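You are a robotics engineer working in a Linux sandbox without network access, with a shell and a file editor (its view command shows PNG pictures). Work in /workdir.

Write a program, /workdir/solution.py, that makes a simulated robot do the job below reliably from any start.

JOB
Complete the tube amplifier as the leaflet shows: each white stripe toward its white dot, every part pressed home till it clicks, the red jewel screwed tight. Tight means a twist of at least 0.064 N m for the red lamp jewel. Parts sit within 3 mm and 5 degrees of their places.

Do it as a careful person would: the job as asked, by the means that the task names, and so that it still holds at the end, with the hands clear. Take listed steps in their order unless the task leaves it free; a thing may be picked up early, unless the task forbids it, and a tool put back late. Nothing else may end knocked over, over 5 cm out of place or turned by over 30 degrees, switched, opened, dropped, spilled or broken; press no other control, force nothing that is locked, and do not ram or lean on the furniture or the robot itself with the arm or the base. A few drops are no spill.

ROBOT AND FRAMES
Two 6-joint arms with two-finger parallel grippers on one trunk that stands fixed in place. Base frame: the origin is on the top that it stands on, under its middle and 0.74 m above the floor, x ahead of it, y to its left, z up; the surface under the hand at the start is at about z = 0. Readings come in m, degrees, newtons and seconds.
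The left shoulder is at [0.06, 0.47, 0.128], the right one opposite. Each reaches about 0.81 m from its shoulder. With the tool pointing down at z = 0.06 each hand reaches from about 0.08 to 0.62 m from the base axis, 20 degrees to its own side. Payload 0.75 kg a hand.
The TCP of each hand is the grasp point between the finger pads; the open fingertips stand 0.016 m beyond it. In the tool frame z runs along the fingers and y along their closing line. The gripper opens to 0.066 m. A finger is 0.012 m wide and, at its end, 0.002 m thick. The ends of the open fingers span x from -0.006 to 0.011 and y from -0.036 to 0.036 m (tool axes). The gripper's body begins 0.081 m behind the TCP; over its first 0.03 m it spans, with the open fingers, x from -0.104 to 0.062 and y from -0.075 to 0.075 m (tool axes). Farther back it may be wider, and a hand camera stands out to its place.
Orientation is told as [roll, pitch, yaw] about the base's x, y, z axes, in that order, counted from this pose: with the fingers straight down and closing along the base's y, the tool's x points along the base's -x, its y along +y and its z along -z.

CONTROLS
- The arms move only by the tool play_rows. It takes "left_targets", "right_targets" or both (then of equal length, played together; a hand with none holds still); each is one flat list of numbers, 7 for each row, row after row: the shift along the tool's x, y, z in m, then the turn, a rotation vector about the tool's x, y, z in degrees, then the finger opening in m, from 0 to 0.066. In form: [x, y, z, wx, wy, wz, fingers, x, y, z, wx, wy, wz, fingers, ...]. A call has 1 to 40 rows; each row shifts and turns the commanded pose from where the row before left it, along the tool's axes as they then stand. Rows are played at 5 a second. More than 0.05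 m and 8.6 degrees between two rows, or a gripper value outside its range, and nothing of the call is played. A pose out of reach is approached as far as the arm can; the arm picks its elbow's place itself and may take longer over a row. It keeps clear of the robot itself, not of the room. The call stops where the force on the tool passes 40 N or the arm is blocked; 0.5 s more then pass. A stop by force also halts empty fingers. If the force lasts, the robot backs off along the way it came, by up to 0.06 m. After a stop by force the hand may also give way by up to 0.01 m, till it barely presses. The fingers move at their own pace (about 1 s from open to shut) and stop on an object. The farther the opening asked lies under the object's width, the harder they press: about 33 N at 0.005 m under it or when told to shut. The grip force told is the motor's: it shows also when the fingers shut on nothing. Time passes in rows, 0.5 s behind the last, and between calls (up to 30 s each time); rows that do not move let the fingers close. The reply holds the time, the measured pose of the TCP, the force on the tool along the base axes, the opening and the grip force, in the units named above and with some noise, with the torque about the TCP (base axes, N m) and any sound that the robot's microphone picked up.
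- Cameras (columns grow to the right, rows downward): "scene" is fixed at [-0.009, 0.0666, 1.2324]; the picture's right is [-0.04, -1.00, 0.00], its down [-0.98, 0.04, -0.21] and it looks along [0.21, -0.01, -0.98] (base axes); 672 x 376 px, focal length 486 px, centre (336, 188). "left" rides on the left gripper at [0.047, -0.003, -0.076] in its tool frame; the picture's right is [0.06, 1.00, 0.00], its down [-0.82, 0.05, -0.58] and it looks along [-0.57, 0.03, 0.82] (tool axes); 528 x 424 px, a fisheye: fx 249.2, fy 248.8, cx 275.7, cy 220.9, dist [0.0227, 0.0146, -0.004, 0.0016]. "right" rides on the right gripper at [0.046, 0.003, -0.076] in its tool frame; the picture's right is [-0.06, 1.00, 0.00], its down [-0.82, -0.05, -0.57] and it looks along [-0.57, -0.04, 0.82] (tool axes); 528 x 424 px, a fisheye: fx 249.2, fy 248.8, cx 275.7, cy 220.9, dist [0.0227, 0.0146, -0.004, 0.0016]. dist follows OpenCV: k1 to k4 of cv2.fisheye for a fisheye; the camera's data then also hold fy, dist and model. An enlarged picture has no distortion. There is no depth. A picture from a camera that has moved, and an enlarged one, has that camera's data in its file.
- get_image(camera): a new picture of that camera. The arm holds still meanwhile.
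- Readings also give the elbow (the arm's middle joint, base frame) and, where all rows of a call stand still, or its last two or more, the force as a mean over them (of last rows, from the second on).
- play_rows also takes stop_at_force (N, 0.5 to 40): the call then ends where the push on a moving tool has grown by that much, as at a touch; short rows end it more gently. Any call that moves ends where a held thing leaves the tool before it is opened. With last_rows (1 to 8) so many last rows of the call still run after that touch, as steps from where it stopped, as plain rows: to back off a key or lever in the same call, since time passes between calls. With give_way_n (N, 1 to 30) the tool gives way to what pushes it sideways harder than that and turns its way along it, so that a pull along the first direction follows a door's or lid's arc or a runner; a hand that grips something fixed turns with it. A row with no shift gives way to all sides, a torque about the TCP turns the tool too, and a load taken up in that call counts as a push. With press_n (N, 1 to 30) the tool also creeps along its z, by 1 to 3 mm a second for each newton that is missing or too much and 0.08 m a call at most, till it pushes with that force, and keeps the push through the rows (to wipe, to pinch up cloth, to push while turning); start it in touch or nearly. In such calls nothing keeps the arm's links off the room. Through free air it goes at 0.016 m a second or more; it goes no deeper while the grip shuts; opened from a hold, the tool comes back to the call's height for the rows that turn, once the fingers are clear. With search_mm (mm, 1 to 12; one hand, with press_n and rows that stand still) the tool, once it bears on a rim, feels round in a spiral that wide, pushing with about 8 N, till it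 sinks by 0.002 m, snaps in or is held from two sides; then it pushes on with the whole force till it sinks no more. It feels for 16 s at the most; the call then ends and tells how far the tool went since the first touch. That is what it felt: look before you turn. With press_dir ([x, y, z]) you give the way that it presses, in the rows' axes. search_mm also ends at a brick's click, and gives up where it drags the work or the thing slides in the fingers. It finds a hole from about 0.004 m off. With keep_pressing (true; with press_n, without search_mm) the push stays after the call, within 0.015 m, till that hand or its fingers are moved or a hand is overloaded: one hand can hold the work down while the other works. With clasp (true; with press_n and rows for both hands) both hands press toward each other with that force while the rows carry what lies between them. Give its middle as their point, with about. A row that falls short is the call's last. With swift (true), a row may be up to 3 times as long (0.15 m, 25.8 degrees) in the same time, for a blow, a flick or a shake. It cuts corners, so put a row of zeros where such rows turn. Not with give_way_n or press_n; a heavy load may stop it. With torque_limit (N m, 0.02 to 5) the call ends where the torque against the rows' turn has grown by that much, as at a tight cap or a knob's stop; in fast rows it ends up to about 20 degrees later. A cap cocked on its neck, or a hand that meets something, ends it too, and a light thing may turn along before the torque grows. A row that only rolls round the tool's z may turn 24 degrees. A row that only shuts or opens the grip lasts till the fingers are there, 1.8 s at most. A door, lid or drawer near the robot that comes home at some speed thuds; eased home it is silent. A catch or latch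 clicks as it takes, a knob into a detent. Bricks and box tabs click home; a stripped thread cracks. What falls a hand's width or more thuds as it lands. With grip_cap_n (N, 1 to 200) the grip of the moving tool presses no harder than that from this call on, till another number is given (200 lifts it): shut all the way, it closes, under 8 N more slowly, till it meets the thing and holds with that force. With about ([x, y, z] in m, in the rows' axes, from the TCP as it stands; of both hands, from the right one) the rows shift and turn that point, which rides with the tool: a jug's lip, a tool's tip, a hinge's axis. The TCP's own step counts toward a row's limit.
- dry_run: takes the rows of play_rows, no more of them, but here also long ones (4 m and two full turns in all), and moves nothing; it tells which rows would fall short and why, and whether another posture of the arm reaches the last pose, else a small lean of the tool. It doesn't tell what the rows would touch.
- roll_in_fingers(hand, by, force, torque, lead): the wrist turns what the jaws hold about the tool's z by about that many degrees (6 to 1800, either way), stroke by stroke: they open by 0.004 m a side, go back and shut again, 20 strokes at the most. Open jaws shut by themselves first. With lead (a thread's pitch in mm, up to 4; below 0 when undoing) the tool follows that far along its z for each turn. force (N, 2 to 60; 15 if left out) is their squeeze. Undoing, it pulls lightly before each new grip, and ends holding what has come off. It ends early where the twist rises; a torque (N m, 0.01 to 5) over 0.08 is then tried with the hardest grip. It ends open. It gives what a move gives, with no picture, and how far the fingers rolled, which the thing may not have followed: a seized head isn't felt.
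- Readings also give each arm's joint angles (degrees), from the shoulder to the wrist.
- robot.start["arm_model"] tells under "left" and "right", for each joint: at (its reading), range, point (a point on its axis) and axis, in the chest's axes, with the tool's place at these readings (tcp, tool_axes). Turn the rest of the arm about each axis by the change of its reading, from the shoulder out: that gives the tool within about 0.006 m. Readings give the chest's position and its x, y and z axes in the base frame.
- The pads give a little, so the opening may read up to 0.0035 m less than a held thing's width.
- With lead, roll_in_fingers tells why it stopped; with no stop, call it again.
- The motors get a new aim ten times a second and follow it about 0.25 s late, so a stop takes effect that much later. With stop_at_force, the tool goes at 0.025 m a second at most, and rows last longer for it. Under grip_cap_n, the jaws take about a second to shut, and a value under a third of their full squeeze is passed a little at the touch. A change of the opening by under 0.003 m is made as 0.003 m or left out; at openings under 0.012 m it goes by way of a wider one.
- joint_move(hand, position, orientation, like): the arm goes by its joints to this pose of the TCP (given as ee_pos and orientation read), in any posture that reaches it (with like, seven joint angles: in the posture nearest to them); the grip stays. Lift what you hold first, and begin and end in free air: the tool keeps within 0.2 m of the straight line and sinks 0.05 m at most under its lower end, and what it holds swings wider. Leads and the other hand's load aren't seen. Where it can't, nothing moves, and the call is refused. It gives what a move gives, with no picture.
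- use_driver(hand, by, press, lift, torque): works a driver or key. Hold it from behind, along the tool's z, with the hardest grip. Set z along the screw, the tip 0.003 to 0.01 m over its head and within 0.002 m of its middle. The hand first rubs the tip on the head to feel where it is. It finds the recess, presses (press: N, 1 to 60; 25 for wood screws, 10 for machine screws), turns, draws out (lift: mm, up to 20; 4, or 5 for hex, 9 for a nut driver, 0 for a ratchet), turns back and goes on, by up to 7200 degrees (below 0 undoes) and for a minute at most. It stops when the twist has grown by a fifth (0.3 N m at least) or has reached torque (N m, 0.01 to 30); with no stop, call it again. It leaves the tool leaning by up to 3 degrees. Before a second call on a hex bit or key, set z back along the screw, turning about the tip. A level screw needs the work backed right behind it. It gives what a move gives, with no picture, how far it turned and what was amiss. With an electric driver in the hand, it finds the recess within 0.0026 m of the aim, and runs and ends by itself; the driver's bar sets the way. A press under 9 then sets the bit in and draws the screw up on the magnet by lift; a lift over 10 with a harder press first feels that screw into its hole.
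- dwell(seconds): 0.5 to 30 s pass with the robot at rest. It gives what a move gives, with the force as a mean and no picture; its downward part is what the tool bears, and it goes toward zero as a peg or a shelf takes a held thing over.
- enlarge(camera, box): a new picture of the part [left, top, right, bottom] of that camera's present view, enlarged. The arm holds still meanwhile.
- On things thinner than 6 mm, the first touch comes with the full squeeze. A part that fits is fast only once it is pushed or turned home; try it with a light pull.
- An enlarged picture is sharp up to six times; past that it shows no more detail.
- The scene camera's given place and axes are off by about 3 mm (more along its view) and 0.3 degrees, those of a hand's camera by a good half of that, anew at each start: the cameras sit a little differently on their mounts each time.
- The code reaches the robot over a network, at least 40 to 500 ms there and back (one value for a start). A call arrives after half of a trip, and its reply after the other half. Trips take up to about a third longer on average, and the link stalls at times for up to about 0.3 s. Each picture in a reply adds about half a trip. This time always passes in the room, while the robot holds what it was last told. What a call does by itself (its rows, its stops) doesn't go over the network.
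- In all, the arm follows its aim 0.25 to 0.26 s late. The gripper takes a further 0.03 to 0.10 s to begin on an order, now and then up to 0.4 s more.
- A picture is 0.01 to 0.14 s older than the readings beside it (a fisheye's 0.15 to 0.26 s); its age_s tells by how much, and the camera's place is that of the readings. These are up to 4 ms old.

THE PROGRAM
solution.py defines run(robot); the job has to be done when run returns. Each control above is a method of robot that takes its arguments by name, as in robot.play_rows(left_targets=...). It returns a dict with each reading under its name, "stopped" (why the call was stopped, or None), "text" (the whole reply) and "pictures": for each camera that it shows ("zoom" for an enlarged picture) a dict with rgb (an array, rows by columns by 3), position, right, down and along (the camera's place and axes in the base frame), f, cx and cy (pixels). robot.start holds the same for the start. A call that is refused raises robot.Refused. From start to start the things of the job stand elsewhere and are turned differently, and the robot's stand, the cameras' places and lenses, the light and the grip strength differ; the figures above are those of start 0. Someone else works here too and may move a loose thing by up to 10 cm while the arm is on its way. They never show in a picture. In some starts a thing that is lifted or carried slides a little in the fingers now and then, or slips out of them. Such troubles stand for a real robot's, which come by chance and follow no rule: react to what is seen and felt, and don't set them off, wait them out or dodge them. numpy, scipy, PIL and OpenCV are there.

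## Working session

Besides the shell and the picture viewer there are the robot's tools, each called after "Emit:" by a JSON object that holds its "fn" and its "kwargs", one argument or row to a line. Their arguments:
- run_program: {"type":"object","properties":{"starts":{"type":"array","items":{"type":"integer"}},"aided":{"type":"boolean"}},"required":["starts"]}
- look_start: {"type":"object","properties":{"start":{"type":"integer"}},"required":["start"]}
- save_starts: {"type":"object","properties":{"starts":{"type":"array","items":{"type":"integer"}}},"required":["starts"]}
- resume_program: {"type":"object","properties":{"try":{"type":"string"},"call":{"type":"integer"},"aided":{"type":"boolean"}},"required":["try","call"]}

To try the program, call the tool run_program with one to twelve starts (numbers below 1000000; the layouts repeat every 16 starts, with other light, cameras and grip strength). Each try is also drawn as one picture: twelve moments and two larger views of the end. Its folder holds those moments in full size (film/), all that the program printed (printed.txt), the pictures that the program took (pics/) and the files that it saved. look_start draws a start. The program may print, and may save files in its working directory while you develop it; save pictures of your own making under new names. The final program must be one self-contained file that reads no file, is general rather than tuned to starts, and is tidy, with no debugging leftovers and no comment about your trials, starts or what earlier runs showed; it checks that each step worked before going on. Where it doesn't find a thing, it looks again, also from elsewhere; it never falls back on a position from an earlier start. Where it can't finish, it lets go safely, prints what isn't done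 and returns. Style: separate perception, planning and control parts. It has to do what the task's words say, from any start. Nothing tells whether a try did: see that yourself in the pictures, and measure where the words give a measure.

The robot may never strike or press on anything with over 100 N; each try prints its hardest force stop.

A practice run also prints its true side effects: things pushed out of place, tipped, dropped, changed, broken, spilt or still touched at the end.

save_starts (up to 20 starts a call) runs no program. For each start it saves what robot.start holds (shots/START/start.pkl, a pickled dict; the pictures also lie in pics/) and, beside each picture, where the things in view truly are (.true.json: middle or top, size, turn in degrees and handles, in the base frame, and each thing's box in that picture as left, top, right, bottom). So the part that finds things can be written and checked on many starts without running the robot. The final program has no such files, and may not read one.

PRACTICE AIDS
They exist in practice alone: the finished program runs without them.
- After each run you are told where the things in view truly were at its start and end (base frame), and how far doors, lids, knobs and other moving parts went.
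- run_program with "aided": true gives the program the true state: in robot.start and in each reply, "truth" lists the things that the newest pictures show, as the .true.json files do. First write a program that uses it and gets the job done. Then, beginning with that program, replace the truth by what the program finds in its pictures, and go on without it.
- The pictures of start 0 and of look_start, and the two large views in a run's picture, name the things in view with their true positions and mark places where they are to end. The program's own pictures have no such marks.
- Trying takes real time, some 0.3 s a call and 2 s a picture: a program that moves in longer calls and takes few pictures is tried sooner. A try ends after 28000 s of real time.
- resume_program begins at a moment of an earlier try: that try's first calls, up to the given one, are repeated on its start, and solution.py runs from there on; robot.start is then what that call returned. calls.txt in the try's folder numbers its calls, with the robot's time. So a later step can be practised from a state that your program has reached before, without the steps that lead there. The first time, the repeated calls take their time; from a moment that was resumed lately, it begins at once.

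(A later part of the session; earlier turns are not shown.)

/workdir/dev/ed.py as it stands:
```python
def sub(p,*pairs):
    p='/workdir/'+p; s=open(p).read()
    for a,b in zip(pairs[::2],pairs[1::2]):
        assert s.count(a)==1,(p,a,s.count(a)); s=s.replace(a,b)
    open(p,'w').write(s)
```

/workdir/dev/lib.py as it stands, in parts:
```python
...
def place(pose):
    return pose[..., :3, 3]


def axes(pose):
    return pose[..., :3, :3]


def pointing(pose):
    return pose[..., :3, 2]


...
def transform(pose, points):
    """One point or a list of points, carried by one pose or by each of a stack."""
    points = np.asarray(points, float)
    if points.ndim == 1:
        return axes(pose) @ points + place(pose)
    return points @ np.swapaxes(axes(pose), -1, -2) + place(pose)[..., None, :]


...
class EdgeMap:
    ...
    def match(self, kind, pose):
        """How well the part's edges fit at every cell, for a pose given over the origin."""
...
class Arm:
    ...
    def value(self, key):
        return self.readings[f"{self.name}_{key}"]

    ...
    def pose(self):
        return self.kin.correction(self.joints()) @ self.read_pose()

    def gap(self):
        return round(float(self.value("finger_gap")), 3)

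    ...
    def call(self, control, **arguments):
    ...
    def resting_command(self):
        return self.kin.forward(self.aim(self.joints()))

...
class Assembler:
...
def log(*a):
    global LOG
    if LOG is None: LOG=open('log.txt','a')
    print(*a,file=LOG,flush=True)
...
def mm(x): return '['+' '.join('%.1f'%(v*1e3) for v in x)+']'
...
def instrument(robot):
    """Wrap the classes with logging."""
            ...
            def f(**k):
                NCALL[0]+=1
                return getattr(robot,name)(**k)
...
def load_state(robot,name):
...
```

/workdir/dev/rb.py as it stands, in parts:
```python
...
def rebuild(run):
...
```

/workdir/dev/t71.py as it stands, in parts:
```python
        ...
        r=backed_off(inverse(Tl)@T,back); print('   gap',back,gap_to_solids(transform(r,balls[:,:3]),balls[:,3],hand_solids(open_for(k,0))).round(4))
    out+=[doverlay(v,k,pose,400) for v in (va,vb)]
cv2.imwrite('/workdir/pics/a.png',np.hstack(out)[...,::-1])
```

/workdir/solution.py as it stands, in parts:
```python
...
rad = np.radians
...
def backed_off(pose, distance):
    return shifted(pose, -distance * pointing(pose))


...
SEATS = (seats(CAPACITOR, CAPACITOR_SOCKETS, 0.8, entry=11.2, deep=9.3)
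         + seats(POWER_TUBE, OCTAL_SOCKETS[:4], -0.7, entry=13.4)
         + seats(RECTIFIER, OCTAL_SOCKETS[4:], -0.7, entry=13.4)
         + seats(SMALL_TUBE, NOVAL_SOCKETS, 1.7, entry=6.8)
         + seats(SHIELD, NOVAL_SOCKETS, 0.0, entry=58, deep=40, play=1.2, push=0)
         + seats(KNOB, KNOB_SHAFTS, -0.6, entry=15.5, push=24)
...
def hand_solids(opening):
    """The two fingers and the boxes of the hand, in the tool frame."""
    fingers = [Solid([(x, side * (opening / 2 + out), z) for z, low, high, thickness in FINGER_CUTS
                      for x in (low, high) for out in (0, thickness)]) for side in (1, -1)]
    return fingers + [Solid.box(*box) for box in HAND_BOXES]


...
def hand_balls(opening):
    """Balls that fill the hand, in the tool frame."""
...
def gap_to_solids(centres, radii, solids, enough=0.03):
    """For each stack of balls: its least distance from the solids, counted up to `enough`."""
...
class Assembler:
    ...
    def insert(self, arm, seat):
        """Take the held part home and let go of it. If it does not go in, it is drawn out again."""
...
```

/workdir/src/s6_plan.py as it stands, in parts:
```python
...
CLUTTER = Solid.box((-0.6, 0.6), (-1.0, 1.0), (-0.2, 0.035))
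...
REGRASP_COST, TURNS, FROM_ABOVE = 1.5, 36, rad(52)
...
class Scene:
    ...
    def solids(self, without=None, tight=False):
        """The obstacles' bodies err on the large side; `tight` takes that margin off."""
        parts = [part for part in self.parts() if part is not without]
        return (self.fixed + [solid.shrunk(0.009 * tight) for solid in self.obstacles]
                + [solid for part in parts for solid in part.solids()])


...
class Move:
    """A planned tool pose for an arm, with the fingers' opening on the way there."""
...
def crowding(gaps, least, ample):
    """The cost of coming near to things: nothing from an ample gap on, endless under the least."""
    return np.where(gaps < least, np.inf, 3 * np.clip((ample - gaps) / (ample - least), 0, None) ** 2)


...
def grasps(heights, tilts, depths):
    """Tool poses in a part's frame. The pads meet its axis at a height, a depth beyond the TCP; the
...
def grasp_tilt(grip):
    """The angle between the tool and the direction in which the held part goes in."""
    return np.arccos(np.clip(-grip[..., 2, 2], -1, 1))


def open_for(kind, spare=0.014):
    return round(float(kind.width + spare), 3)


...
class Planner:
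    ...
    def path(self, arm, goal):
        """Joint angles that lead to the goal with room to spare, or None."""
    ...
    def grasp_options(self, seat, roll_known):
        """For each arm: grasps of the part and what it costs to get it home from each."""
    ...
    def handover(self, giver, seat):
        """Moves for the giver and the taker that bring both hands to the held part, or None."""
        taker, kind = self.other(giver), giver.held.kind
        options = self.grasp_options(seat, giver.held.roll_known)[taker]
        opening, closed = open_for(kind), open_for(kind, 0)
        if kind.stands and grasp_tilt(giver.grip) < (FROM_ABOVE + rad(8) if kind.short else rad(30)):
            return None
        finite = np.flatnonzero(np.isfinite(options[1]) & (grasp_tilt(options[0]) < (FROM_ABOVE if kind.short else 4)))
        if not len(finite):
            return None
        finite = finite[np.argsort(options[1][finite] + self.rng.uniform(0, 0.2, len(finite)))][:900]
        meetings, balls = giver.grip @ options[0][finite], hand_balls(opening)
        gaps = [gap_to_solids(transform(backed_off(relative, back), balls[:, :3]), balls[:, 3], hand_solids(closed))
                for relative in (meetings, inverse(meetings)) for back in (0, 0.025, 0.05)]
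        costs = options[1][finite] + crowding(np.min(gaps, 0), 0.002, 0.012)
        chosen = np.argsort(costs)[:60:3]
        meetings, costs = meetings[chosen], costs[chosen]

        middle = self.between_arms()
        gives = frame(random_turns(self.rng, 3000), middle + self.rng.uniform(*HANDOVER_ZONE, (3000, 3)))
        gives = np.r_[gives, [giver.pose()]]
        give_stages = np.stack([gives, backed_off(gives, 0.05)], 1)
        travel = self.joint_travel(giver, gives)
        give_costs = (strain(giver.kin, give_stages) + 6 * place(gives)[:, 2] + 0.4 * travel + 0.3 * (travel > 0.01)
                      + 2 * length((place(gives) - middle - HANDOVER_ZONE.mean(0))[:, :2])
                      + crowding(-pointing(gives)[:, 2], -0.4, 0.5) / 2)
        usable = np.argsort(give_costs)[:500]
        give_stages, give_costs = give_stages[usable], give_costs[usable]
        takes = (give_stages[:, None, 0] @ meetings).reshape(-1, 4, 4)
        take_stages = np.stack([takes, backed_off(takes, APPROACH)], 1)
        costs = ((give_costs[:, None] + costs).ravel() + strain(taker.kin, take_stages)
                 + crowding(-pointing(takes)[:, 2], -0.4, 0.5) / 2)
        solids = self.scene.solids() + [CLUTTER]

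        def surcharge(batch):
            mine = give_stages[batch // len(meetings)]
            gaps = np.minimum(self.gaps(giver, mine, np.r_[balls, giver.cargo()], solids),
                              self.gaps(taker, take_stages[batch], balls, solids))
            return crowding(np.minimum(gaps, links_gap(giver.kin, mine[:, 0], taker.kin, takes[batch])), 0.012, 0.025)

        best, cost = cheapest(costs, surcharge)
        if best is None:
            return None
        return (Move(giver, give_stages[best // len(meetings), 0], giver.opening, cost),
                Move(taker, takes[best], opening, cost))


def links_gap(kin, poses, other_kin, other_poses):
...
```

```bash
cd /workdir && cat dev/devtools.py | head -220; cat dev/build.py
```

```text
import pickle, time, os, sys
np.set_printoptions(precision=4, suppress=True, linewidth=200)
def wrap(angle): return (angle + np.pi) % (2 * np.pi) - np.pi
def dump(name, obj):
    pickle.dump(obj, open(name + '.pkl', 'wb'))
def vstate(v):
    return {k:x for k,x in v.__dict__.items() if k not in ("edges","blinds")}
def vload(d):
    v = View.__new__(View); v.blinds=list(CHASSIS); v.__dict__.update(d); return v
def start_no(): return int(os.getcwd().split('start')[-1].split('_')[0])
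def dtruth(robot,r=None):
    t=(r or robot.start)['truth']; C=np.array([x for x in robot.start['truth'] if 'chassis' in x['name']][0]['centre'])*[1,1,0]
    return [(x['name'],np.array(x['centre'])-C,x['yaw'],x['tilt']) for x in t]
def cube(p,r): return np.asarray(p)+r*np.r_[np.eye(3),-np.eye(3)]
def centred(v,p,half,n=396,xhint=None,ticks=0.01):
    A=axes_from(p-v.eye,v.pose[:3,0] if xhint is None else xhint); g=(np.arange(n)+.5)/n*2*half-half
    im=sample(v.rgb,v.project(p+g[None,:,None]*A[:,0]+g[:,None,None]*A[:,1])).copy()
    for t in np.arange(-int(half/ticks),int(half/ticks)+1)*ticks:
        k=int((t+half)/2/half*n)
        if 0<=k<n: im[:6 if abs(t)>1e-9 else 12,k]=(255,255,0); im[k,:6 if abs(t)>1e-9 else 12]=(255,255,0)
    return im
def show(tag,a,r=None):
    r=r or a.reading
    extra=[l for l in r['text'].split('\n') if not l.startswith(('left_','right_','chest','t:','left joints','right joints'))]
    print(tag,'t',r['t'],'p',a.pose()[:3,3]*1000,'F',a.value('force'),'Tq',a.value('ft_torque'),'gap',a.value('finger_gap'),a.value('finger_force'),r['stopped'],extra)
KK={k.name:k for k in KIT}
DONE=[]; LOG=None; SHOTS=[]; NCALL=[0]; CELL_=[None]
def log(*a):
    global LOG
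    if LOG is None: LOG=open('log.txt','a')
    print(*a,file=LOG,flush=True)
def now(): return CELL_[0].arms[0].readings['t'] if CELL_[0] else 0
def mm(x): return '['+' '.join('%.1f'%(v*1e3) for v in x)+']'
def deg(x): return '['+' '.join('%.1f'%v for v in np.degrees(x))+']'
def doverlay(v,k,pose,n=300,text=''):
    c=transform(pose,k.middle); half=max(k.height*0.62,2*k.radius*0.9)
    A=axes_from(c-v.eye,v.pose[:3,0]); im=centred(v,c,half,n)
    P=part_edges(k,pose,v.eye,3*MM)[0]; P=P[~hidden(v.blinds,P,v.eye,.0005)]
    for Q,col in ((P,(0,255,0)),)+(((transform(pose,k.stripe[:,::-1]@np.array([[1,0,0],[0,0,1.]])),(255,0,255)),) if k.stripe is not None else ()):
        l=(Q-v.eye)@A; uv=(l[:,:2]/l[:,2:]*length(c-v.eye)+half)/2/half*n-.5
        for u in uv: cv2.circle(im,(int(u[0]*16),int(u[1]*16)),9 if col[0]==0 else 28,col,-1,cv2.LINE_AA,4)
    cv2.putText(im,text,(8,n-6),0,0.42,(255,255,0),1,cv2.LINE_AA)
    return im
def instrument(robot):
    """Wrap the classes with logging."""
    class Counted:
        Refused=robot.Refused; start=robot.start
        def __getattr__(s,name):
            def f(**k):
                NCALL[0]+=1
                return getattr(robot,name)(**k)
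            return f
    call=Arm.call
    def logged_call(self,control,**k):
        try: return call(self,control,**k)
        finally:
            r=self.readings; extra=[l for l in r['text'].split('\n') if not l.startswith(('left_','right_','chest','t:','left joints','right joints','truth'))]
            n=len(k.get(self.name+'_targets',[]))//7
            log('    #%d t%.1f %s %s%s p%s F%s T%s gap %.1f/%.0f %s'%(NCALL[0],r['t'],self.name[0],control[:4],n or '',mm(place(self.pose())),self.value('force'),self.value('ft_torque'),self.value('finger_gap')*1e3,self.value('finger_force'),' | '.join(extra)[:420]))
    Arm.call=logged_call
    views=[]
    cu=Observer.close_up
    def close_up(self,arm,part,*a):
        v=cu(self,arm,part,*a); views.append(v); return v
    Observer.close_up=close_up
    def watch(name,get):
        o=getattr(Observer,name)
        def g(self,*a,**k):
            views.clear(); part=get(*a); before=(a[0].carried() if name=='measure_held' else part).pose.copy(); r='EXC'; c=time.process_time()
            try:
                r=o(self,*a,**k); return r
            finally:
                sc=[shape_score(part.kind,part.pose,[v]) for v in views]
                st=[find_stripe(part.kind,part.pose,v) for v in views] if part.kind.stripe is not None else []
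                t=' grip %s axis %s'%(mm(transform(a[0].grip,part.kind.middle)),deg(pointing(a[0].grip)[:2])) if name=='measure_held' else ' at %s axis %s roll %.1f'%(mm(place(part.pose)),deg(pointing(part.pose)[:2]),np.degrees(wrap(np.arctan2(part.pose[1,0],part.pose[0,0])-np.pi)))
                log('  %s@%d %s r=%s score %s moved %s turn %s%s known %d stripes %s cpu %.1f'%(name,NCALL[0],part.kind.name,'ok' if isinstance(r,np.ndarray) else str(r)[:5],np.round(sc,2),mm(part.middle-transform(before,part.kind.middle)),deg(rot_vector(axes(part.pose)@axes(before).T)),t,part.roll_known+part.stripe_seen*1,['%.0f:%.2f'%(np.degrees(wrap(s[0])),s[1]) for s in st],time.process_time()-c))
                os.makedirs('ov',exist_ok=True)
                if views:
                    cv2.imwrite('ov/%04d.jpg'%NCALL[0],np.hstack([doverlay(v,part.kind,part.pose,text='%d %s %.2f'%(NCALL[0],name[-4:],s)) for v,s in zip(views,sc)])[...,::-1])
                    dump('ov/%04d'%NCALL[0],dict(kind=part.kind.name,before=before,after=part.pose,name=name,tool=a[0].pose() if name!='measure_at_rest' else None,views=[(dict(vstate(v),rgb=cv2.imencode('.png',v.rgb)[1]),[(s.corners,s.planes) for s in v.blinds]) for v in views]))
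        setattr(Observer,name,g)
    watch('confirm',lambda arm,part:part); watch('measure_held',lambda arm,*a:arm.held); watch('measure_at_rest',lambda part,arms:part)
    def trace(cls,name,fmt=lambda *a:''):
        o=getattr(cls,name); static=isinstance(cls.__dict__[name],staticmethod)
        def g(*a,**k):
            name in ('fill','insert') or log('%s@%d t%.0f %s'%(name.upper(),NCALL[0],now(),fmt(*(a if static else a[1:]))))
            try: return o(*a,**k)
            except Exception as e:
                if not getattr(e,'logged',0): log('!! %s@%d %s: %s'%(name,NCALL[0],type(e).__name__,e)); e.logged=1
                raise
        setattr(cls,name,staticmethod(g) if static else g)
    trace(Assembler,'fill'); trace(Assembler,'insert')
    trace(Assembler,'close_on',lambda arm,part,pose:'%s tilt %.0f at %s q%s'%(arm.name,np.degrees(grasp_tilt(inverse(part.pose)@pose)),mm(place(pose)),arm.kin.joints_for(pose).round()))
    trace(Assembler,'hand_over',lambda g,t:'cost %.1f'%g.cost)
    for n in ('take','put_down','line_up','press','screw_tight','regrasp_for','press_on_top','lift','unseat','check','clear_hands','drag_clear','get_at'): trace(Assembler,n)
    trace(Assembler,'feel_in',lambda arm,seat,*a:'tilt %.1f q%s'%(np.degrees(grasp_tilt(arm.grip)),arm.joints().round()))
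    trace(Assembler,'stroke',lambda arm,seat,poses,o:'%s n%d tilt %.0f'%(arm.name,len(poses),np.degrees(np.arccos(-poses[0][2,2]))))
    trace(Observer,'calibrate'); trace(Observer,'first_survey')
    ln=Arm.lean; HOME=[np.eye(4)]
    def lean(self,force,*a):
        r=ln(self,force,*a); log('  LEAN %.1f'%force,mm(place(self.pose())-place(HOME[0])),deg(rot_vector(axes(self.pose())@axes(HOME[0]).T)),self.value('force'),self.value('ft_torque'),dict(self.heard)); return r
    Arm.lean=lean
    sk=Arm.sink
    def sink(self,pose):
        HOME[0]=pose; e=self.foot_error(pose); n=NCALL[0]; sk(self,pose)
        log('  SINK from',mm(e),'to',mm(self.foot_error(pose)),'tcp',mm(place(self.pose())-place(pose)),'calls',NCALL[0]-n,self.value('force'),dict(self.heard))
    Arm.sink=sink
    po=Arm.poise
    def poise(self,pose,tries):
        n=NCALL[0]; po(self,pose,tries); log('  POISE tries',(NCALL[0]-n)//2,mm(self.foot_error(pose)))
    Arm.poise=poise
    af=Kinematics.allow_for
    def allow_for(self,slide): log('  SLIDE',mm(place(slide)),deg(rot_vector(axes(slide)))); af(self,slide)
    Kinematics.allow_for=allow_for
    trace(Observer,'follow_chassis')
    lp=Observer.list_parts
    def list_parts(self,views,area):
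        c=time.process_time(); lp(self,views,area); log('LISTED cpu %.0f views %d'%(time.process_time()-c,len(views)),'; '.join('%s %.2f %s'%(p.kind.name.split()[-1][:4]+p.kind.name[0],p.score,mm(p.middle)) for p in self.scene.loose if within(area,p.middle)))
    Observer.list_parts=list_parts
    ci=Cell.__init__
    def cell_init(self,r): ci(self,r); CELL_[0]=self
    Cell.__init__=cell_init
    fl=Assembler.prepare
    def fill(self,seat,attempt):
        os.makedirs('st',exist_ok=True); DONE[:]=[SEATS.index(s) for s in self.done]; save_state(self.cell,'st/%d'%NCALL[0])
        log('FILL@%d t%.0f %d %s attempt %d'%(NCALL[0],now(),SEATS.index(seat),seat.name,attempt)); return fl(self,seat,attempt)
    Assembler.prepare=fill
    trace(Observer,'survey',lambda *a:str(a))
    return Counted()
def mkpart(d): return Part(**{k.replace('roll_known','stripe_seen'):v for k,v in dict(d,kind=KK[d['kind']]).items() if k!='misses'})
def save_state(cell,name):
    P=lambda p:None if p is None else dict(p.__dict__,kind=p.kind.name)
    dump(name,dict(arms={a.name:dict(kin=(a.kin.errors,a.kin.mount,a.kin.shoulder),slide=a.kin.slide,held=P(a.held),lens=vstate(a.lens),**{k:getattr(a,k) for k in ('trim','opening','grip','command','adrift')}) for a in cell.arms},
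        readings={k:v for k,v in cell.arms[0].readings.items() if k not in ('pictures','truth')},
        obstacles=[(s.corners,s.planes) for s in cell.scene.obstacles],loose=[P(p) for p in cell.scene.loose],seated={SEATS.index(s):P(p) for s,p in cell.scene.seated.items()},stands=1,ncall=NCALL[0],done=list(DONE)))
def load_state(robot,name):
    D=pickle.load(open(name,'rb')); P=lambda d:None if d is None else mkpart(d)
    first=pickle.load(open('/workdir/shots/0/start.pkl','rb'))
    robot.start=dict(D['readings'],pictures=first['pictures']); cell=Cell(robot); NCALL[0]=D['ncall']
    for a in cell.arms:
        d=dict(D['arms'][a.name]); e,a.kin.mount,a.kin.shoulder=d.pop('kin'); a.kin.slide=d.pop('slide',np.eye(4)); a.kin._set_errors(e); a.held=P(d.pop('held')); a.lens=vload(d.pop('lens')); a.__dict__.update(d)
    cell.scene.obstacles=([] if D.get('stands') else stand_solids([a.kin for a in cell.arms]))+[Solid(*s) for s in D['obstacles']]
    cell.scene.loose=[P(p) for p in D['loose']]; cell.scene.seated={SEATS[i]:P(p) for i,p in dict(D['seated']).items()}
    CELL_[0]=cell; DONE[:]=D.get('done',list(dict(D['seated'])))
    return cell
def cached_cell(robot):
    s=start_no(); cell=CELL_[0]=Cell(robot)
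    cal=pickle.load(open(f'/workdir/dev/kin/{s}.pkl','rb'))
    for a in cell.arms:
        e,a.kin.sightings,a.kin.mount=cal[a.name]; a.kin._set_errors(e)
    O,L=pickle.load(open(f'/workdir/data/scene{s}.pkl','rb'))
    cell.scene.obstacles=stand_solids([a.kin for a in cell.arms])+[Solid(*o) for o in O]; cell.scene.loose=[mkpart(d) for d in L]
    for a in cell.arms: cell.park(a)
    return cell
import glob,sys,os
src=''.join(open(f).read() for f in sorted(glob.glob('/workdir/src/s*.py')))
if len(sys.argv)>1 and sys.argv[1]!='final':
    src+='\n\n'+open('/workdir/dev/devtools.py').read()+'\n\n'+open(sys.argv[1]).read()
open('/workdir/solution.py','w').write(src.rstrip()+'\n')
open('/workdir/dev/lib.py','w').write(''.join(open(f).read() for f in sorted(glob.glob('/workdir/src/s*.py')))+'\n\n'+open('/workdir/dev/devtools.py').read())
compile(src,'solution.py','exec')
```

```bash
cd /workdir && cat > dev/h6.py <<'EOF'
CFG=eval(open('/workdir/dev/cfg6.txt').read())
def run(robot):
    live=dict(robot.start); log('START TEXT',live['text'][:1500])
    robot=instrument(robot)
    cell=load_state(robot,'/workdir/runs/036_start189/re/0.pkl')
    cell.arms[0].readings.update(live)
    for a in cell.arms: a.command,a.adrift,a.opening=a.resting_command(),True,a.gap()
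    Rt=cell.arms[1]; C=[None]
    def tell(tag):
        T=Rt.pose(); g=Rt.gap()
        log(tag,'tool',mm(place(T)),'z',pointing(T).round(2),'y',axes(T)[:,1].round(2),'gap',g,Rt.value('finger_force'),Rt.value('force'),'tips',[mm(p) for p in transform(T,[[x,y,.016] for x in (-.003,.009) for y in (-g/2,g/2)])])
        for cam in ('scene','right'):
            r=robot.get_image(camera=cam)
            for x in r.get('truth',[]):
                if 'chassis' in x['name']: C[0]=np.array(x['centre'])*[1,1,0]
            log('   ',cam,[(x['name'],mm(np.array(x['centre'])-(C[0] if C[0] is not None else 0)),x['yaw'],x['tilt']) for x in r.get('truth',[]) if 'small' in x['name'] or 'chassis' in x['name']])
    tell('BEFORE')
    exec(CFG)
EOF
cat > dev/cfg6.txt <<'EOF'
'''
op=Rt.opening
Rt.opening=0.0
robot.play_rows(right_targets=[0,0,0,0,0,0,0.0]) and None
Rt.call("dwell",seconds=0.5)
tell('SHUT')
Rt.call("dwell",seconds=1.0)
tell('LATER')
r=robot.play_rows(right_targets=[0,0,0,0,0,0,op]); log(r['text'][:900]); Rt.readings.update(r)
tell('OPEN')
Rt.call("dwell",seconds=3.0)
tell('LATER')
'''
EOF
sed -i 's/^robot.play_rows(right_targets=\[0,0,0,0,0,0,0.0\]) and None/r=robot.play_rows(right_targets=[0,0,0,0,0,0,0.0]); log(r["text"][:900]); Rt.readings.update(r)/' dev/cfg6.txt; cat dev/cfg6.txt
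cat > dev/t73.py <<'EOF'
from rv import *
import lib,inspect
src=open('/workdir/dev/h6.py').read()
class RR(R):
    def get_image(s,**k): return {}
    def play_rows(s,**k): return dict(text='x',stopped=None)
    dwell=play_rows
r=RR(); r.start=pickle.load(open('/workdir/shots/189/start.pkl','rb'))
os.makedirs('/tmp/x_start189',exist_ok=True); os.chdir('/tmp/x_start189')
exec(src,lib.__dict__); lib.run(r); print(open('log.txt').read()[-1500:])
EOF
python3 dev/build.py dev/h6.py && cd dev && python3 t73.py
```

```text
'''
op=Rt.opening
Rt.opening=0.0
r=robot.play_rows(right_targets=[0,0,0,0,0,0,0.0]); log(r["text"][:900]); Rt.readings.update(r)
Rt.call("dwell",seconds=0.5)
tell('SHUT')
Rt.call("dwell",seconds=1.0)
tell('LATER')
r=robot.play_rows(right_targets=[0,0,0,0,0,0,op]); log(r['text'][:900]); Rt.readings.update(r)
tell('OPEN')
Rt.call("dwell",seconds=3.0)
tell('LATER')
'''
[-0.0001, 0.0, 0.1281]
chest axes: [[1.0, 0.0, 0.0], [0.0, 1.0, 0.0], [0.0, 0.0, 1.0]]
BEFORE tool [-1.9 -127.6 254.1] z [ 0.    0.02 -1.  ] y [-0.03  1.    0.02] gap 0.066 0.0 [1.0, 0.2, 0.5] tips ['[2.1 -160.2 237.4]', '[0.2 -94.2 238.7]', '[-9.9 -160.6 237.4]', '[-11.8 -94.6 238.7]']
    scene []
    right []
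x
    #4 t0.0 r dwel p[-1.9 -127.6 254.1] F[1.0, 0.2, 0.5] T[-0.05, -0.02, -0.03] gap 65.9/0 x
SHUT tool [-1.9 -127.6 254.1] z [ 0.    0.02 -1.  ] y [-0.03  1.    0.02] gap 0.066 0.0 [1.0, 0.2, 0.5] tips ['[2.1 -160.2 237.4]', '[0.2 -94.2 238.7]', '[-9.9 -160.6 237.4]', '[-11.8 -94.6 238.7]']
    scene []
    right []
    #7 t0.0 r dwel p[-1.9 -127.6 254.1] F[1.0, 0.2, 0.5] T[-0.05, -0.02, -0.03] gap 65.9/0 x
LATER tool [-1.9 -127.6 254.1] z [ 0.    0.02 -1.  ] y [-0.03  1.    0.02] gap 0.066 0.0 [1.0, 0.2, 0.5] tips ['[2.1 -160.2 237.4]', '[0.2 -94.2 238.7]', '[-9.9 -160.6 237.4]', '[-11.8 -94.6 238.7]']
    scene []
    right []
x
OPEN tool [-1.9 -127.6 254.1] z [ 0.    0.02 -1.  ] y [-0.03  1.    0.02] gap 0.066 0.0 [1.0, 0.2, 0.5] tips ['[2.1 -160.2 237.4]', '[0.2 -94.2 238.7]', '[-9.9 -160.6 237.4]', '[-11.8 -94.6 238.7]']
    scene []
    right []
    #13 t0.0 r dwel p[-1.9 -127.6 254.1] F[1.0, 0.2, 0.5] T[-0.05, -0.02, -0.03] gap 65.9/0 x
LATER tool [-1.9 -127.6 254.1] z [ 0.    0.02 -1.  ] y [-0.03  1.    0.02] gap 0.066 0.0 [1.0, 0.2, 0.5] tips ['[2.1 -160.2 237.4]', '[0.2 -94.2 238.7]', '[-9.9 -160.6 237.4]', '[-11.8 -94.6 238.7]']
    scene []
    right []
```

```bash
cd /workdir && cat dev/ed.py && python3 - <<'EOF'
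import sys; sys.path.insert(0,'dev')
from ed import sub
sub('src/s6_plan.py','''        opening, closed = open_for(kind), open_for(kind, 0)
        if kind.stands and grasp''','''        if kind.stands and grasp''')
sub('src/s6_plan.py','''        meetings, balls = giver.grip @ options[0][finite], hand_balls(opening)
        gaps = [gap_to_solids(transform(backed_off(relative, back), balls[:, :3]), balls[:, 3], hand_solids(closed))
                for relative in (meetings, inverse(meetings)) for back in (0, 0.025, 0.05)]
        costs = options[1][finite] + crowding(np.min(gaps, 0), 0.002, 0.012)
''','''        meetings = giver.grip @ options[0][finite]
        costs = options[1][finite] + crowding(hands_gap(kind, meetings), 0.002, 0.012)
''')
sub('src/s6_plan.py','''        solids = self.scene.solids() + [CLUTTER]

        def surcharge(batch):
            mine''','''        solids, balls = self.scene.solids() + [CLUTTER], hand_balls(open_for(kind))

        def surcharge(batch):
            mine''')
sub('src/s6_plan.py','''Move(taker, takes[best], opening, cost))

''','''Move(taker, takes[best], open_for(kind), cost))


def hands_gap(kind, meetings):
    """For each pose of one hand in the other's frame: how near the two come while one slides round a
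    part and shuts, and the other opens and draws back."""
    wide, shut = open_for(kind), open_for(kind, 0)
    stages = [(hand_balls(shut), 0), *((hand_balls(wide), back) for back in (0, 0.025, 0.05))]
    return np.min([gap_to_solids(transform(backed_off(relative, back), balls[:, :3]), balls[:, 3], hand_solids(shut))
                   for relative in (meetings, inverse(meetings)) for balls, back in stages], 0)

''')
EOF
cp solution.py /tmp/h6_solution.py; python3 dev/build.py final; cp /tmp/h6_solution.py solution.py
cat > dev/t74.py <<'EOF'
from rb import *
cell=rebuild('036_start183'); Lf,Rt=cell.arms; P=cell.planner; sc=cell.scene
def old_gap(kind,meetings):
    balls=hand_balls(open_for(kind))
    return np.min([gap_to_solids(transform(backed_off(r,b),balls[:,:3]),balls[:,3],hand_solids(open_for(kind,0))) for r in (meetings,inverse(meetings)) for b in (0,.025,.05)],0)
for si in (0,2,6,7,9,10,13,16):
    seat=SEATS[si]; kind=seat.kind
    for known in (True,False):
        if kind.stripe is None and not known: continue
        O=P.grasp_options(seat,known); giver,taker=Rt,Lf
        poses,costs=O[taker]; fin=np.flatnonzero(np.isfinite(costs)&(grasp_tilt(poses)<(FROM_ABOVE if kind.short else 4)))
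        fin=fin[np.argsort(costs[fin]+np.random.rand(len(fin))*.2)][:900]
        print(seat.name,known,'taker best %.2f'%costs[fin].min())
        hs=[kind.holds[1]] if kind.short else np.linspace(*kind.holds,5)[[0,1,2,4]]
        for h in hs:
            row=[]
            for tilt in ((75,105,135,165,180) if kind.short else (45,75,105,135,-45,-90,-135)):
                G=grasps([h],rad([tilt]),[0.0095 if kind.short else 0.007])[0][7]
                M=inverse(G)@poses[fin]
                go,gn=old_gap(kind,M),hands_gap(kind,M)
                co,cn=costs[fin]+crowding(go,.002,.012),costs[fin]+crowding(gn,.002,.012)
                row.append('%4d: %.1f(%.0f)>%.1f(%.0f)'%(tilt,co.min(),1e3*gn[np.argmin(co)],cn.min(),1e3*gn[np.argmin(cn)]))
            print('   h%.0f'%(h*1e3),' | '.join(row),flush=True)
EOF
cd dev; time python3 t74.py
```

```text
def sub(p,*pairs):
    p='/workdir/'+p; s=open(p).read()
    for a,b in zip(pairs[::2],pairs[1::2]):
        assert s.count(a)==1,(p,a,s.count(a)); s=s.replace(a,b)
    open(p,'w').write(s)
blue capacitor 1 True taker best 0.00
   h19   45: inf(-24)>inf(-24) |   75: 0.3(8)>0.4(8) |  105: 0.0(13)>0.0(13) |  135: 0.0(12)>0.0(13) |  -45: inf(-41)>inf(-41) |  -90: 0.0(10)>0.2(10) | -135: 0.0(12)>0.0(13)
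   h28   45: inf(-25)>inf(-25) |   75: 1.3(6)>1.3(6) |  105: 0.2(10)>0.2(10) |  135: 0.0(11)>0.0(11) |  -45: inf(-42)>inf(-42) |  -90: 0.8(7)>0.8(7) | -135: 0.0(11)>0.0(11)
   h37   45: inf(-26)>inf(-26) |   75: 2.0(4)>2.0(4) |  105: 0.7(7)>0.7(7) |  135: 0.2(9)>0.4(9) |  -45: inf(-42)>inf(-42) |  -90: 1.3(6)>1.3(6) | -135: 0.2(8)>0.4(8)
   h54   45: inf(-32)>inf(-32) |   75: inf(-10)>inf(-10) |  105: 2.0(4)>2.0(4) |  135: 0.7(5)>1.4(5) |  -45: inf(-43)>inf(-43) |  -90: 2.8(1)>inf(-7) | -135: 1.3(6)>1.4(5)
black power tube 1 True taker best 0.00
   h42   45: inf(-27)>inf(-27) |   75: 0.5(7)>0.5(8) |  105: 0.0(12)>0.0(12) |  135: 0.0(11)>0.0(11) |  -45: inf(-41)>inf(-41) |  -90: 0.1(9)>0.2(9) | -135: 0.0(11)>0.0(11)
   h50   45: inf(-27)>inf(-27) |   75: 1.9(5)>1.9(5) |  105: 0.4(8)>0.4(8) |  135: 0.0(7)>0.1(10) |  -45: inf(-43)>inf(-43) |  -90: 1.3(6)>1.3(6) | -135: 0.0(9)>0.2(10)
   h59   45: inf(-34)>inf(-34) |   75: 2.8(3)>2.8(3) |  105: 1.2(6)>1.2(6) |  135: 0.4(7)>0.7(7) |  -45: inf(-43)>inf(-43) |  -90: 1.9(5)>1.9(5) | -135: 0.4(7)>0.8(7)
   h76   45: inf(-35)>inf(-35) |   75: inf(-6)>inf(-6) |  105: 2.8(3)>2.8(3) |  135: 1.3(4)>2.0(4) |  -45: inf(-43)>inf(-43) |  -90: inf(-7)>inf(-7) | -135: 1.7(4)>2.0(4)
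black power tube 1 False taker best 0.35
   h42   45: inf(-19)>inf(-19) |   75: 0.8(7)>0.9(8) |  105: 0.3(12)>0.3(12) |  135: 0.3(11)>0.4(11) |  -45: inf(-41)>inf(-41) |  -90: 0.5(9)>0.6(9) | -135: 0.3(11)>0.4(11)
   h50   45: inf(-20)>inf(-20) |   75: 2.2(5)>2.2(5) |  105: 0.8(8)>0.8(8) |  135: 0.3(10)>0.5(10) |  -45: inf(-47)>inf(-47) |  -90: 1.6(6)>1.6(6) | -135: 0.3(10)>0.5(10)
   h59   45: inf(-18)>inf(-18) |   75: 3.1(3)>3.1(3) |  105: 1.5(6)>1.6(6) |  135: 0.8(7)>1.0(7) |  -45: inf(-51)>inf(-51) |  -90: 2.2(5)>2.2(5) | -135: 0.8(7)>1.1(7)
   h76   45: inf(-26)>inf(-26) |   75: inf(-9)>inf(-9) |  105: 3.1(3)>3.1(3) |  135: 1.6(4)>2.4(4) |  -45: inf(-51)>inf(-51) |  -90: inf(-9)>inf(-9) | -135: 2.0(4)>2.4(4)
brown rectifier True taker best 0.25
   h43   45: inf(-22)>inf(-22) |   75: 0.2(14)>0.2(14) |  105: 0.2(22)>0.2(22) |  135: 0.2(19)>0.2(19) |  -45: 5.4(0)>inf(-40) |  -90: 0.3(11)>0.3(11) | -135: 0.2(19)>0.2(19)
   h54   45: 4.1(2)>4.4(4) |   75: 1.5(6)>1.5(6) |  105: 0.2(12)>0.2(12) |  135: 0.2(12)>0.2(12) |  -45: 3.5(3)>4.6(4) |  -90: 0.4(10)>0.4(10) | -135: 0.2(12)>0.2(12)
   h66   45: 2.6(7)>2.8(9) |   75: 1.7(6)>1.7(6) |  105: 0.4(10)>0.4(10) |  135: 0.2(9)>0.4(10) |  -45: 2.5(9)>2.7(9) |  -90: 1.2(8)>1.2(8) | -135: 0.3(8)>0.4(10)
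   h88   45: 1.8(14)>1.8(14) |   75: 1.8(15)>1.8(15) |  105: 1.7(6)>1.7(6) |  135: 1.0(6)>1.3(7) |  -45: 1.8(14)>1.8(14) |  -90: 1.8(14)>1.8(14) | -135: 1.2(7)>1.3(7)
brown rectifier False taker best 3.51
   h43   45: inf(-23)>inf(-23) |   75: 3.5(17)>3.5(17) |  105: 3.5(22)>3.5(22) |  135: 3.5(20)>3.5(20) |  -45: 7.8(0)>inf(-39) |  -90: 3.5(12)>3.5(12) | -135: 3.5(19)>3.5(19)
   h54   45: 6.6(2)>7.5(3) |   75: 4.0(8)>4.0(8) |  105: 3.5(12)>3.5(12) |  135: 3.5(13)>3.5(13) |  -45: 6.0(3)>7.1(3) |  -90: 3.7(8)>3.7(10) | -135: 3.5(13)>3.5(13)
   h66   45: 5.1(7)>5.4(7) |   75: 4.6(6)>4.6(6) |  105: 3.7(10)>3.7(10) |  135: 3.5(10)>3.6(10) |  -45: 5.0(9)>5.3(9) |  -90: 4.1(8)>4.1(8) | -135: 3.5(10)>3.7(10)
   h88   45: 4.3(12)>4.3(15) |   75: 4.3(15)>4.3(15) |  105: 4.6(11)>4.6(11) |  135: 4.0(7)>4.2(7) |  -45: 4.3(12)>4.3(12) |  -90: 4.3(13)>4.3(13) | -135: 4.1(7)>4.2(7)
small tube 1 True taker best 0.00
   h12   45: inf(-26)>inf(-26) |   75: 1.7(4)>1.7(4) |  105: 0.2(9)>0.3(9) |  135: 0.0(7)>0.7(8) |  -45: inf(-44)>inf(-44) |  -90: 1.1(6)>1.1(6) | -135: 0.0(7)>0.7(7)
   h20   45: inf(-29)>inf(-29) |   75: 5.5(3)>5.5(3) |  105: 1.8(4)>1.8(4) |  135: 0.2(5)>1.4(5) |  -45: inf(-47)>inf(-47) |  -90: 2.5(3)>2.5(3) | -135: 0.4(5)>1.4(5)
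   h27   45: inf(-29)>inf(-29) |   75: inf(-6)>inf(-6) |  105: 2.4(3)>2.5(3) |  135: 1.8(3)>2.2(3) |  -45: inf(-47)>inf(-47) |  -90: inf(-6)>inf(-6) | -135: 1.8(3)>2.4(3)
   h42   45: inf(-35)>inf(-35) |   75: inf(-10)>inf(-10) |  105: inf(-7)>inf(-7) |  135: inf(-5)>inf(-5) |  -45: inf(-47)>inf(-47) |  -90: inf(-8)>inf(-8) | -135: inf(-6)>inf(-6)
small tube 1 False taker best 0.27
   h12   45: inf(-24)>inf(-24) |   75: 2.0(4)>2.0(4) |  105: 0.5(9)>0.6(9) |  135: 0.3(7)>0.9(8) |  -45: inf(-44)>inf(-44) |  -90: 1.3(6)>1.3(6) | -135: 0.3(7)>0.9(8)
   h20   45: inf(-27)>inf(-27) |   75: 5.6(4)>5.6(4) |  105: 2.1(4)>2.1(4) |  135: 0.4(5)>1.6(5) |  -45: inf(-48)>inf(-48) |  -90: 2.8(3)>2.8(3) | -135: 0.7(5)>1.7(5)
   h27   45: inf(-32)>inf(-32) |   75: inf(-6)>inf(-6) |  105: 2.7(3)>2.8(3) |  135: 2.1(3)>2.5(3) |  -45: inf(-48)>inf(-48) |  -90: inf(-6)>inf(-6) | -135: 2.1(3)>2.7(3)
   h42   45: inf(-33)>inf(-33) |   75: inf(-9)>inf(-9) |  105: inf(-7)>inf(-7) |  135: inf(-6)>inf(-6) |  -45: inf(-48)>inf(-48) |  -90: inf(-7)>inf(-7) | -135: inf(-7)>inf(-7)
small tube 3 True taker best 0.00
   h12   45: inf(-26)>inf(-26) |   75: 1.7(4)>1.7(4) |  105: 0.2(9)>0.3(9) |  135: 0.0(7)>0.7(8) |  -45: inf(-45)>inf(-45) |  -90: 1.1(6)>1.1(6) | -135: 0.0(7)>0.7(7)
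   h20   45: inf(-25)>inf(-25) |   75: 5.3(4)>5.3(4) |  105: 1.8(4)>1.8(4) |  135: 0.2(5)>1.4(5) |  -45: inf(-50)>inf(-50) |  -90: 2.5(3)>2.5(3) | -135: 0.4(5)>1.4(5)
   h27   45: inf(-27)>inf(-27) |   75: inf(-6)>inf(-6) |  105: 2.4(3)>2.5(3) |  135: 1.8(3)>2.2(3) |  -45: inf(-52)>inf(-52) |  -90: inf(-4)>inf(-4) | -135: 1.8(3)>2.4(3)
   h42   45: inf(-32)>inf(-32) |   75: inf(-9)>inf(-9) |  105: inf(-6)>inf(-6) |  135: inf(-6)>inf(-6) |  -45: inf(-52)>inf(-52) |  -90: inf(-8)>inf(-8) | -135: inf(-6)>inf(-6)
small tube 3 False taker best 0.35
   h12   45: inf(-25)>inf(-25) |   75: 2.1(4)>2.1(4) |  105: 0.5(9)>0.7(9) |  135: 0.3(7)>0.9(8) |  -45: inf(-38)>inf(-38) |  -90: 1.4(6)>1.4(6) | -135: 0.3(7)>1.0(8)
   h20   45: inf(-30)>inf(-30) |   75: 5.7(4)>5.7(4) |  105: 2.1(4)>2.1(4) |  135: 0.5(5)>1.7(5) |  -45: inf(-38)>inf(-38) |  -90: 2.8(3)>2.8(3) | -135: 0.8(5)>1.8(5)
   h27   45: inf(-32)>inf(-32) |   75: inf(-0)>inf(-0) |  105: 2.8(3)>2.8(3) |  135: 2.1(3)>2.5(3) |  -45: inf(-45)>inf(-45) |  -90: inf(1)>inf(1) | -135: 2.1(3)>2.8(3)
   h42   45: inf(-35)>inf(-35) |   75: inf(-4)>inf(-4) |  105: inf(-0)>inf(-0) |  135: inf(0)>inf(0) |  -45: inf(-46)>inf(-46) |  -90: inf(-2)>inf(-2) | -135: inf(-0)>inf(-0)
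tube shield 1 True taker best 0.00
   h8   45: 4.9(5)>4.9(5) |   75: 0.0(15)>0.0(15) |  105: 0.0(20)>0.0(20) |  135: 0.0(15)>0.0(15) |  -45: inf(-37)>inf(-37) |  -90: 0.0(14)>0.0(14) | -135: 0.0(16)>0.0(16)
   h19   45: inf(-16)>inf(-16) |   75: 1.2(6)>1.2(6) |  105: 0.0(10)>0.1(10) |  135: 0.0(10)>0.1(10) |  -45: inf(-43)>inf(-43) |  -90: 0.6(7)>0.6(7) | -135: 0.0(10)>0.1(10)
   h29   45: inf(-18)>inf(-18) |   75: 2.3(4)>2.3(4) |  105: 1.1(6)>1.1(6) |  135: 0.1(7)>0.7(7) |  -45: inf(-46)>inf(-46) |  -90: 1.7(4)>1.7(4) | -135: 0.4(7)>0.7(7)
   h50   45: inf(-25)>inf(-25) |   75: inf(-9)>inf(-9) |  105: inf(-8)>inf(-8) |  135: 1.7(3)>2.6(3) |  -45: inf(-46)>inf(-46) |  -90: inf(-9)>inf(-9) | -135: 1.9(3)>2.6(3)
pointer knob 1 True taker best 0.59
   h10   75: inf(-9)>inf(-9) |  105: 3.4(2)>3.4(2) |  135: 1.9(4)>2.5(4) |  165: 1.2(5)>1.9(5) |  180: 0.8(5)>1.9(5)
pointer knob 1 False taker best 0.87
   h10   75: inf(-6)>inf(-6) |  105: 3.7(2)>3.7(2) |  135: 2.1(4)>2.8(4) |  165: 1.5(5)>2.1(5) |  180: 1.0(5)>2.1(5)
red jewel True taker best 0.47
   h10   75: inf(-7)>inf(-7) |  105: inf(-6)>inf(-6) |  135: 3.2(1)>inf(-5) |  165: 2.0(2)>3.2(2) |  180: 1.3(2)>3.2(2)
real	1m56.374s
user	3m26.606s
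sys	0m23.292s
```

```bash
cd /workdir/dev && sed -i 's|^    out+=\[doverlay(v,k,pose,400) for v in (va,vb)\]|    print("   hands_gap",hands_gap(k,(inverse(Tl)@T)[None]))\n&|' t71.py && python3 t71.py; cat ../runs/036_start183/printed.txt; grep -n -i "stop\|force" ../runs/036_start183/calls.txt | head
```

```text
1115 left at [-171.6 -145.7 184.7] right at [-214.5 -214.5 162.1] right in left frame [-12.5 4.6 83.1] z [ 0.27  0.01 -0.96] x [ 0.96 -0.    0.27] y [ 0.   -1.   -0.01]
   giver score 0.72 tilt 120 tcp in part [11.0 -1.0 1.2] tip [-1.4 -0.9 11.8] x [0.5  0.   0.86]
   taker at goal score 0.72 tilt 75 tcp in part [-9.1 4.5 17.0] tip [7.1 4.7 15.9] x [0.25 0.   0.97]
   gap 0 -0.0025
   gap 0.003 -0.0015
   gap 0.01 0.0025
   gap 0.025 0.017
   hands_gap [-0.0025]
1130 left at [-227.2 -104.8 138.1] right at [-216.4 -187.3 136.7] right in left frame [-29.1 -1.8 78.0] z [ 0.5   0.04 -0.86] x [ 0.86 -0.02  0.5 ] y [ 0.   -1.   -0.04]
   giver score 0.65 tilt 120 tcp in part [10.4 -1.0 1.2] tip [-1.9 -0.9 11.9] x [0.51 0.   0.86]
   taker at goal score 0.65 tilt 90 tcp in part [-11.6 -0.5 15.4] tip [4.4 -0.1 18.3] x [ 0.01 -0.01  1.  ]
   gap 0 0.0024
   gap 0.003 0.0033
   gap 0.01 0.0055
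   gap 0.025 0.0159
   hands_gap [-0.0023]
1145 left at [-229.6 -90.4 154.3] right at [-235.4 -113.7 141.7] right in left frame [6.5 1.6 26.3] z [ 0.46 -0.01 -0.89] x [0.89 0.02 0.46] y [ 0.01 -1.    0.02]
black power tube 2: the black power tube does not sit right
small tube 3: the fingers did not get round the small tube
small tube 3: the right arm was stopped: stopped in row 3 (right hand): the force on the tool passed its limit at 46 N (the readings are from after the stop) (hand on the other arm); the commanded pose is now the measured one
small tube 3: the small tube slipped out of the fingers
small tube 3: no small tube was seen where a hand can take it
The amplifier is complete.
```

```bash
cd /workdir && ls runs | tail -40 | paste -s; python3 - <<'EOF'
import re,glob,collections,numpy as np
H=collections.defaultdict(list); G=collections.defaultdict(list)
for f in sorted(glob.glob('runs/02[4567]_*/log.txt')):
    seat=None; L=open(f).read().split('\n'); inho=False
    for i,l in enumerate(L):
        m=re.match(r'FILL@\d+ t\d+ \d+ (.*?)( \d)? attempt',l)
        if m: seat=m[1]
        if l.startswith('HAND_OVER'): H[seat].append(float(l.split('cost')[1])); inho=True
        if l.startswith('TAKE'): inho=False
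        if l.startswith('CLOSE_ON'):
            arm=l.split()[2][0]
            for x in L[i+1:i+16]:
                m=re.search(r' (\w) play1 .*gap ([\d.]+)/(\d+)',x)
                if m and m[1]==arm and int(m[3])>5: G[seat,inho].append(float(m[2])); break
for k,v in H.items(): print(k,len(v),np.round(np.percentile(v,[0,50,90,100]),1))
for k,v in sorted(G.items()): print(k,len(v),np.round(np.percentile(v,[0,5,50,95,100]),1), sorted(v)[-4:])
EOF
```

```text
027_start151	027_start153	027_start155	027_start156	027_start158	028_start160	028_start161	028_start162	028_start163	028_start164	028_start165	028_start166	029_start167	029_start168	029_start169	029_start170	029_start171	029_start172	029_start173	030_start174	030_start175	031_start174	033_start174	034_start0	034_start3	034_start6	035_start176	035_start177	035_start178	035_start179	035_start180	035_start181	035_start182	036_start183	036_start184	036_start185	036_start186	036_start187	036_start188	036_start189
blue capacitor 71 [1.1 2.2 3.8 4.5]
black power tube 122 [0.9 2.7 4.8 7.3]
brown rectifier 32 [0.8 1.8 3.7 6.9]
small tube 77 [ 1.8  4.   4.3 10.6]
tube shield 49 [1.2 1.8 2.5 8.9]
red jewel 1 [5.7 5.7 5.7 5.7]
('black power tube', False) 111 [26.7 27.3 27.4 27.6 29.9] [27.7, 27.7, 27.7, 29.9]
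('black power tube', True) 121 [25.9 27.3 27.4 29.2 29.5] [29.3, 29.4, 29.4, 29.5]
('blue capacitor', False) 58 [28.9 29.3 30.4 30.8 30.8] [30.8, 30.8, 30.8, 30.8]
('blue capacitor', True) 70 [28.9 29.5 30.4 30.7 30.8] [30.7, 30.8, 30.8, 30.8]
('brown rectifier', False) 27 [32.2 32.5 33.3 33.6 33.7] [33.6, 33.6, 33.6, 33.7]
('brown rectifier', True) 32 [32.1 32.8 33.4 33.6 33.6] [33.6, 33.6, 33.6, 33.6]
('pointer knob', False) 120 [23.8 23.8 24.5 24.8 25. ] [24.9, 24.9, 24.9, 25.0]
('red jewel', False) 36 [19.  19.1 19.6 19.8 19.8] [19.8, 19.8, 19.8, 19.8]
('red jewel', True) 1 [19.2 19.2 19.2 19.2 19.2] [19.2]
('small tube', False) 80 [18.5 18.9 19.1 19.3 19.5] [19.4, 19.4, 19.5, 19.5]
('small tube', True) 77 [18.8 18.9 19.1 19.2 27. ] [19.2, 19.2, 19.2, 27.0]
('tube shield', False) 93 [23.5 24.7 25.4 25.8 25.9] [25.9, 25.9, 25.9, 25.9]
('tube shield', True) 49 [24.1 24.9 25.7 25.9 25.9] [25.9, 25.9, 25.9, 25.9]
```

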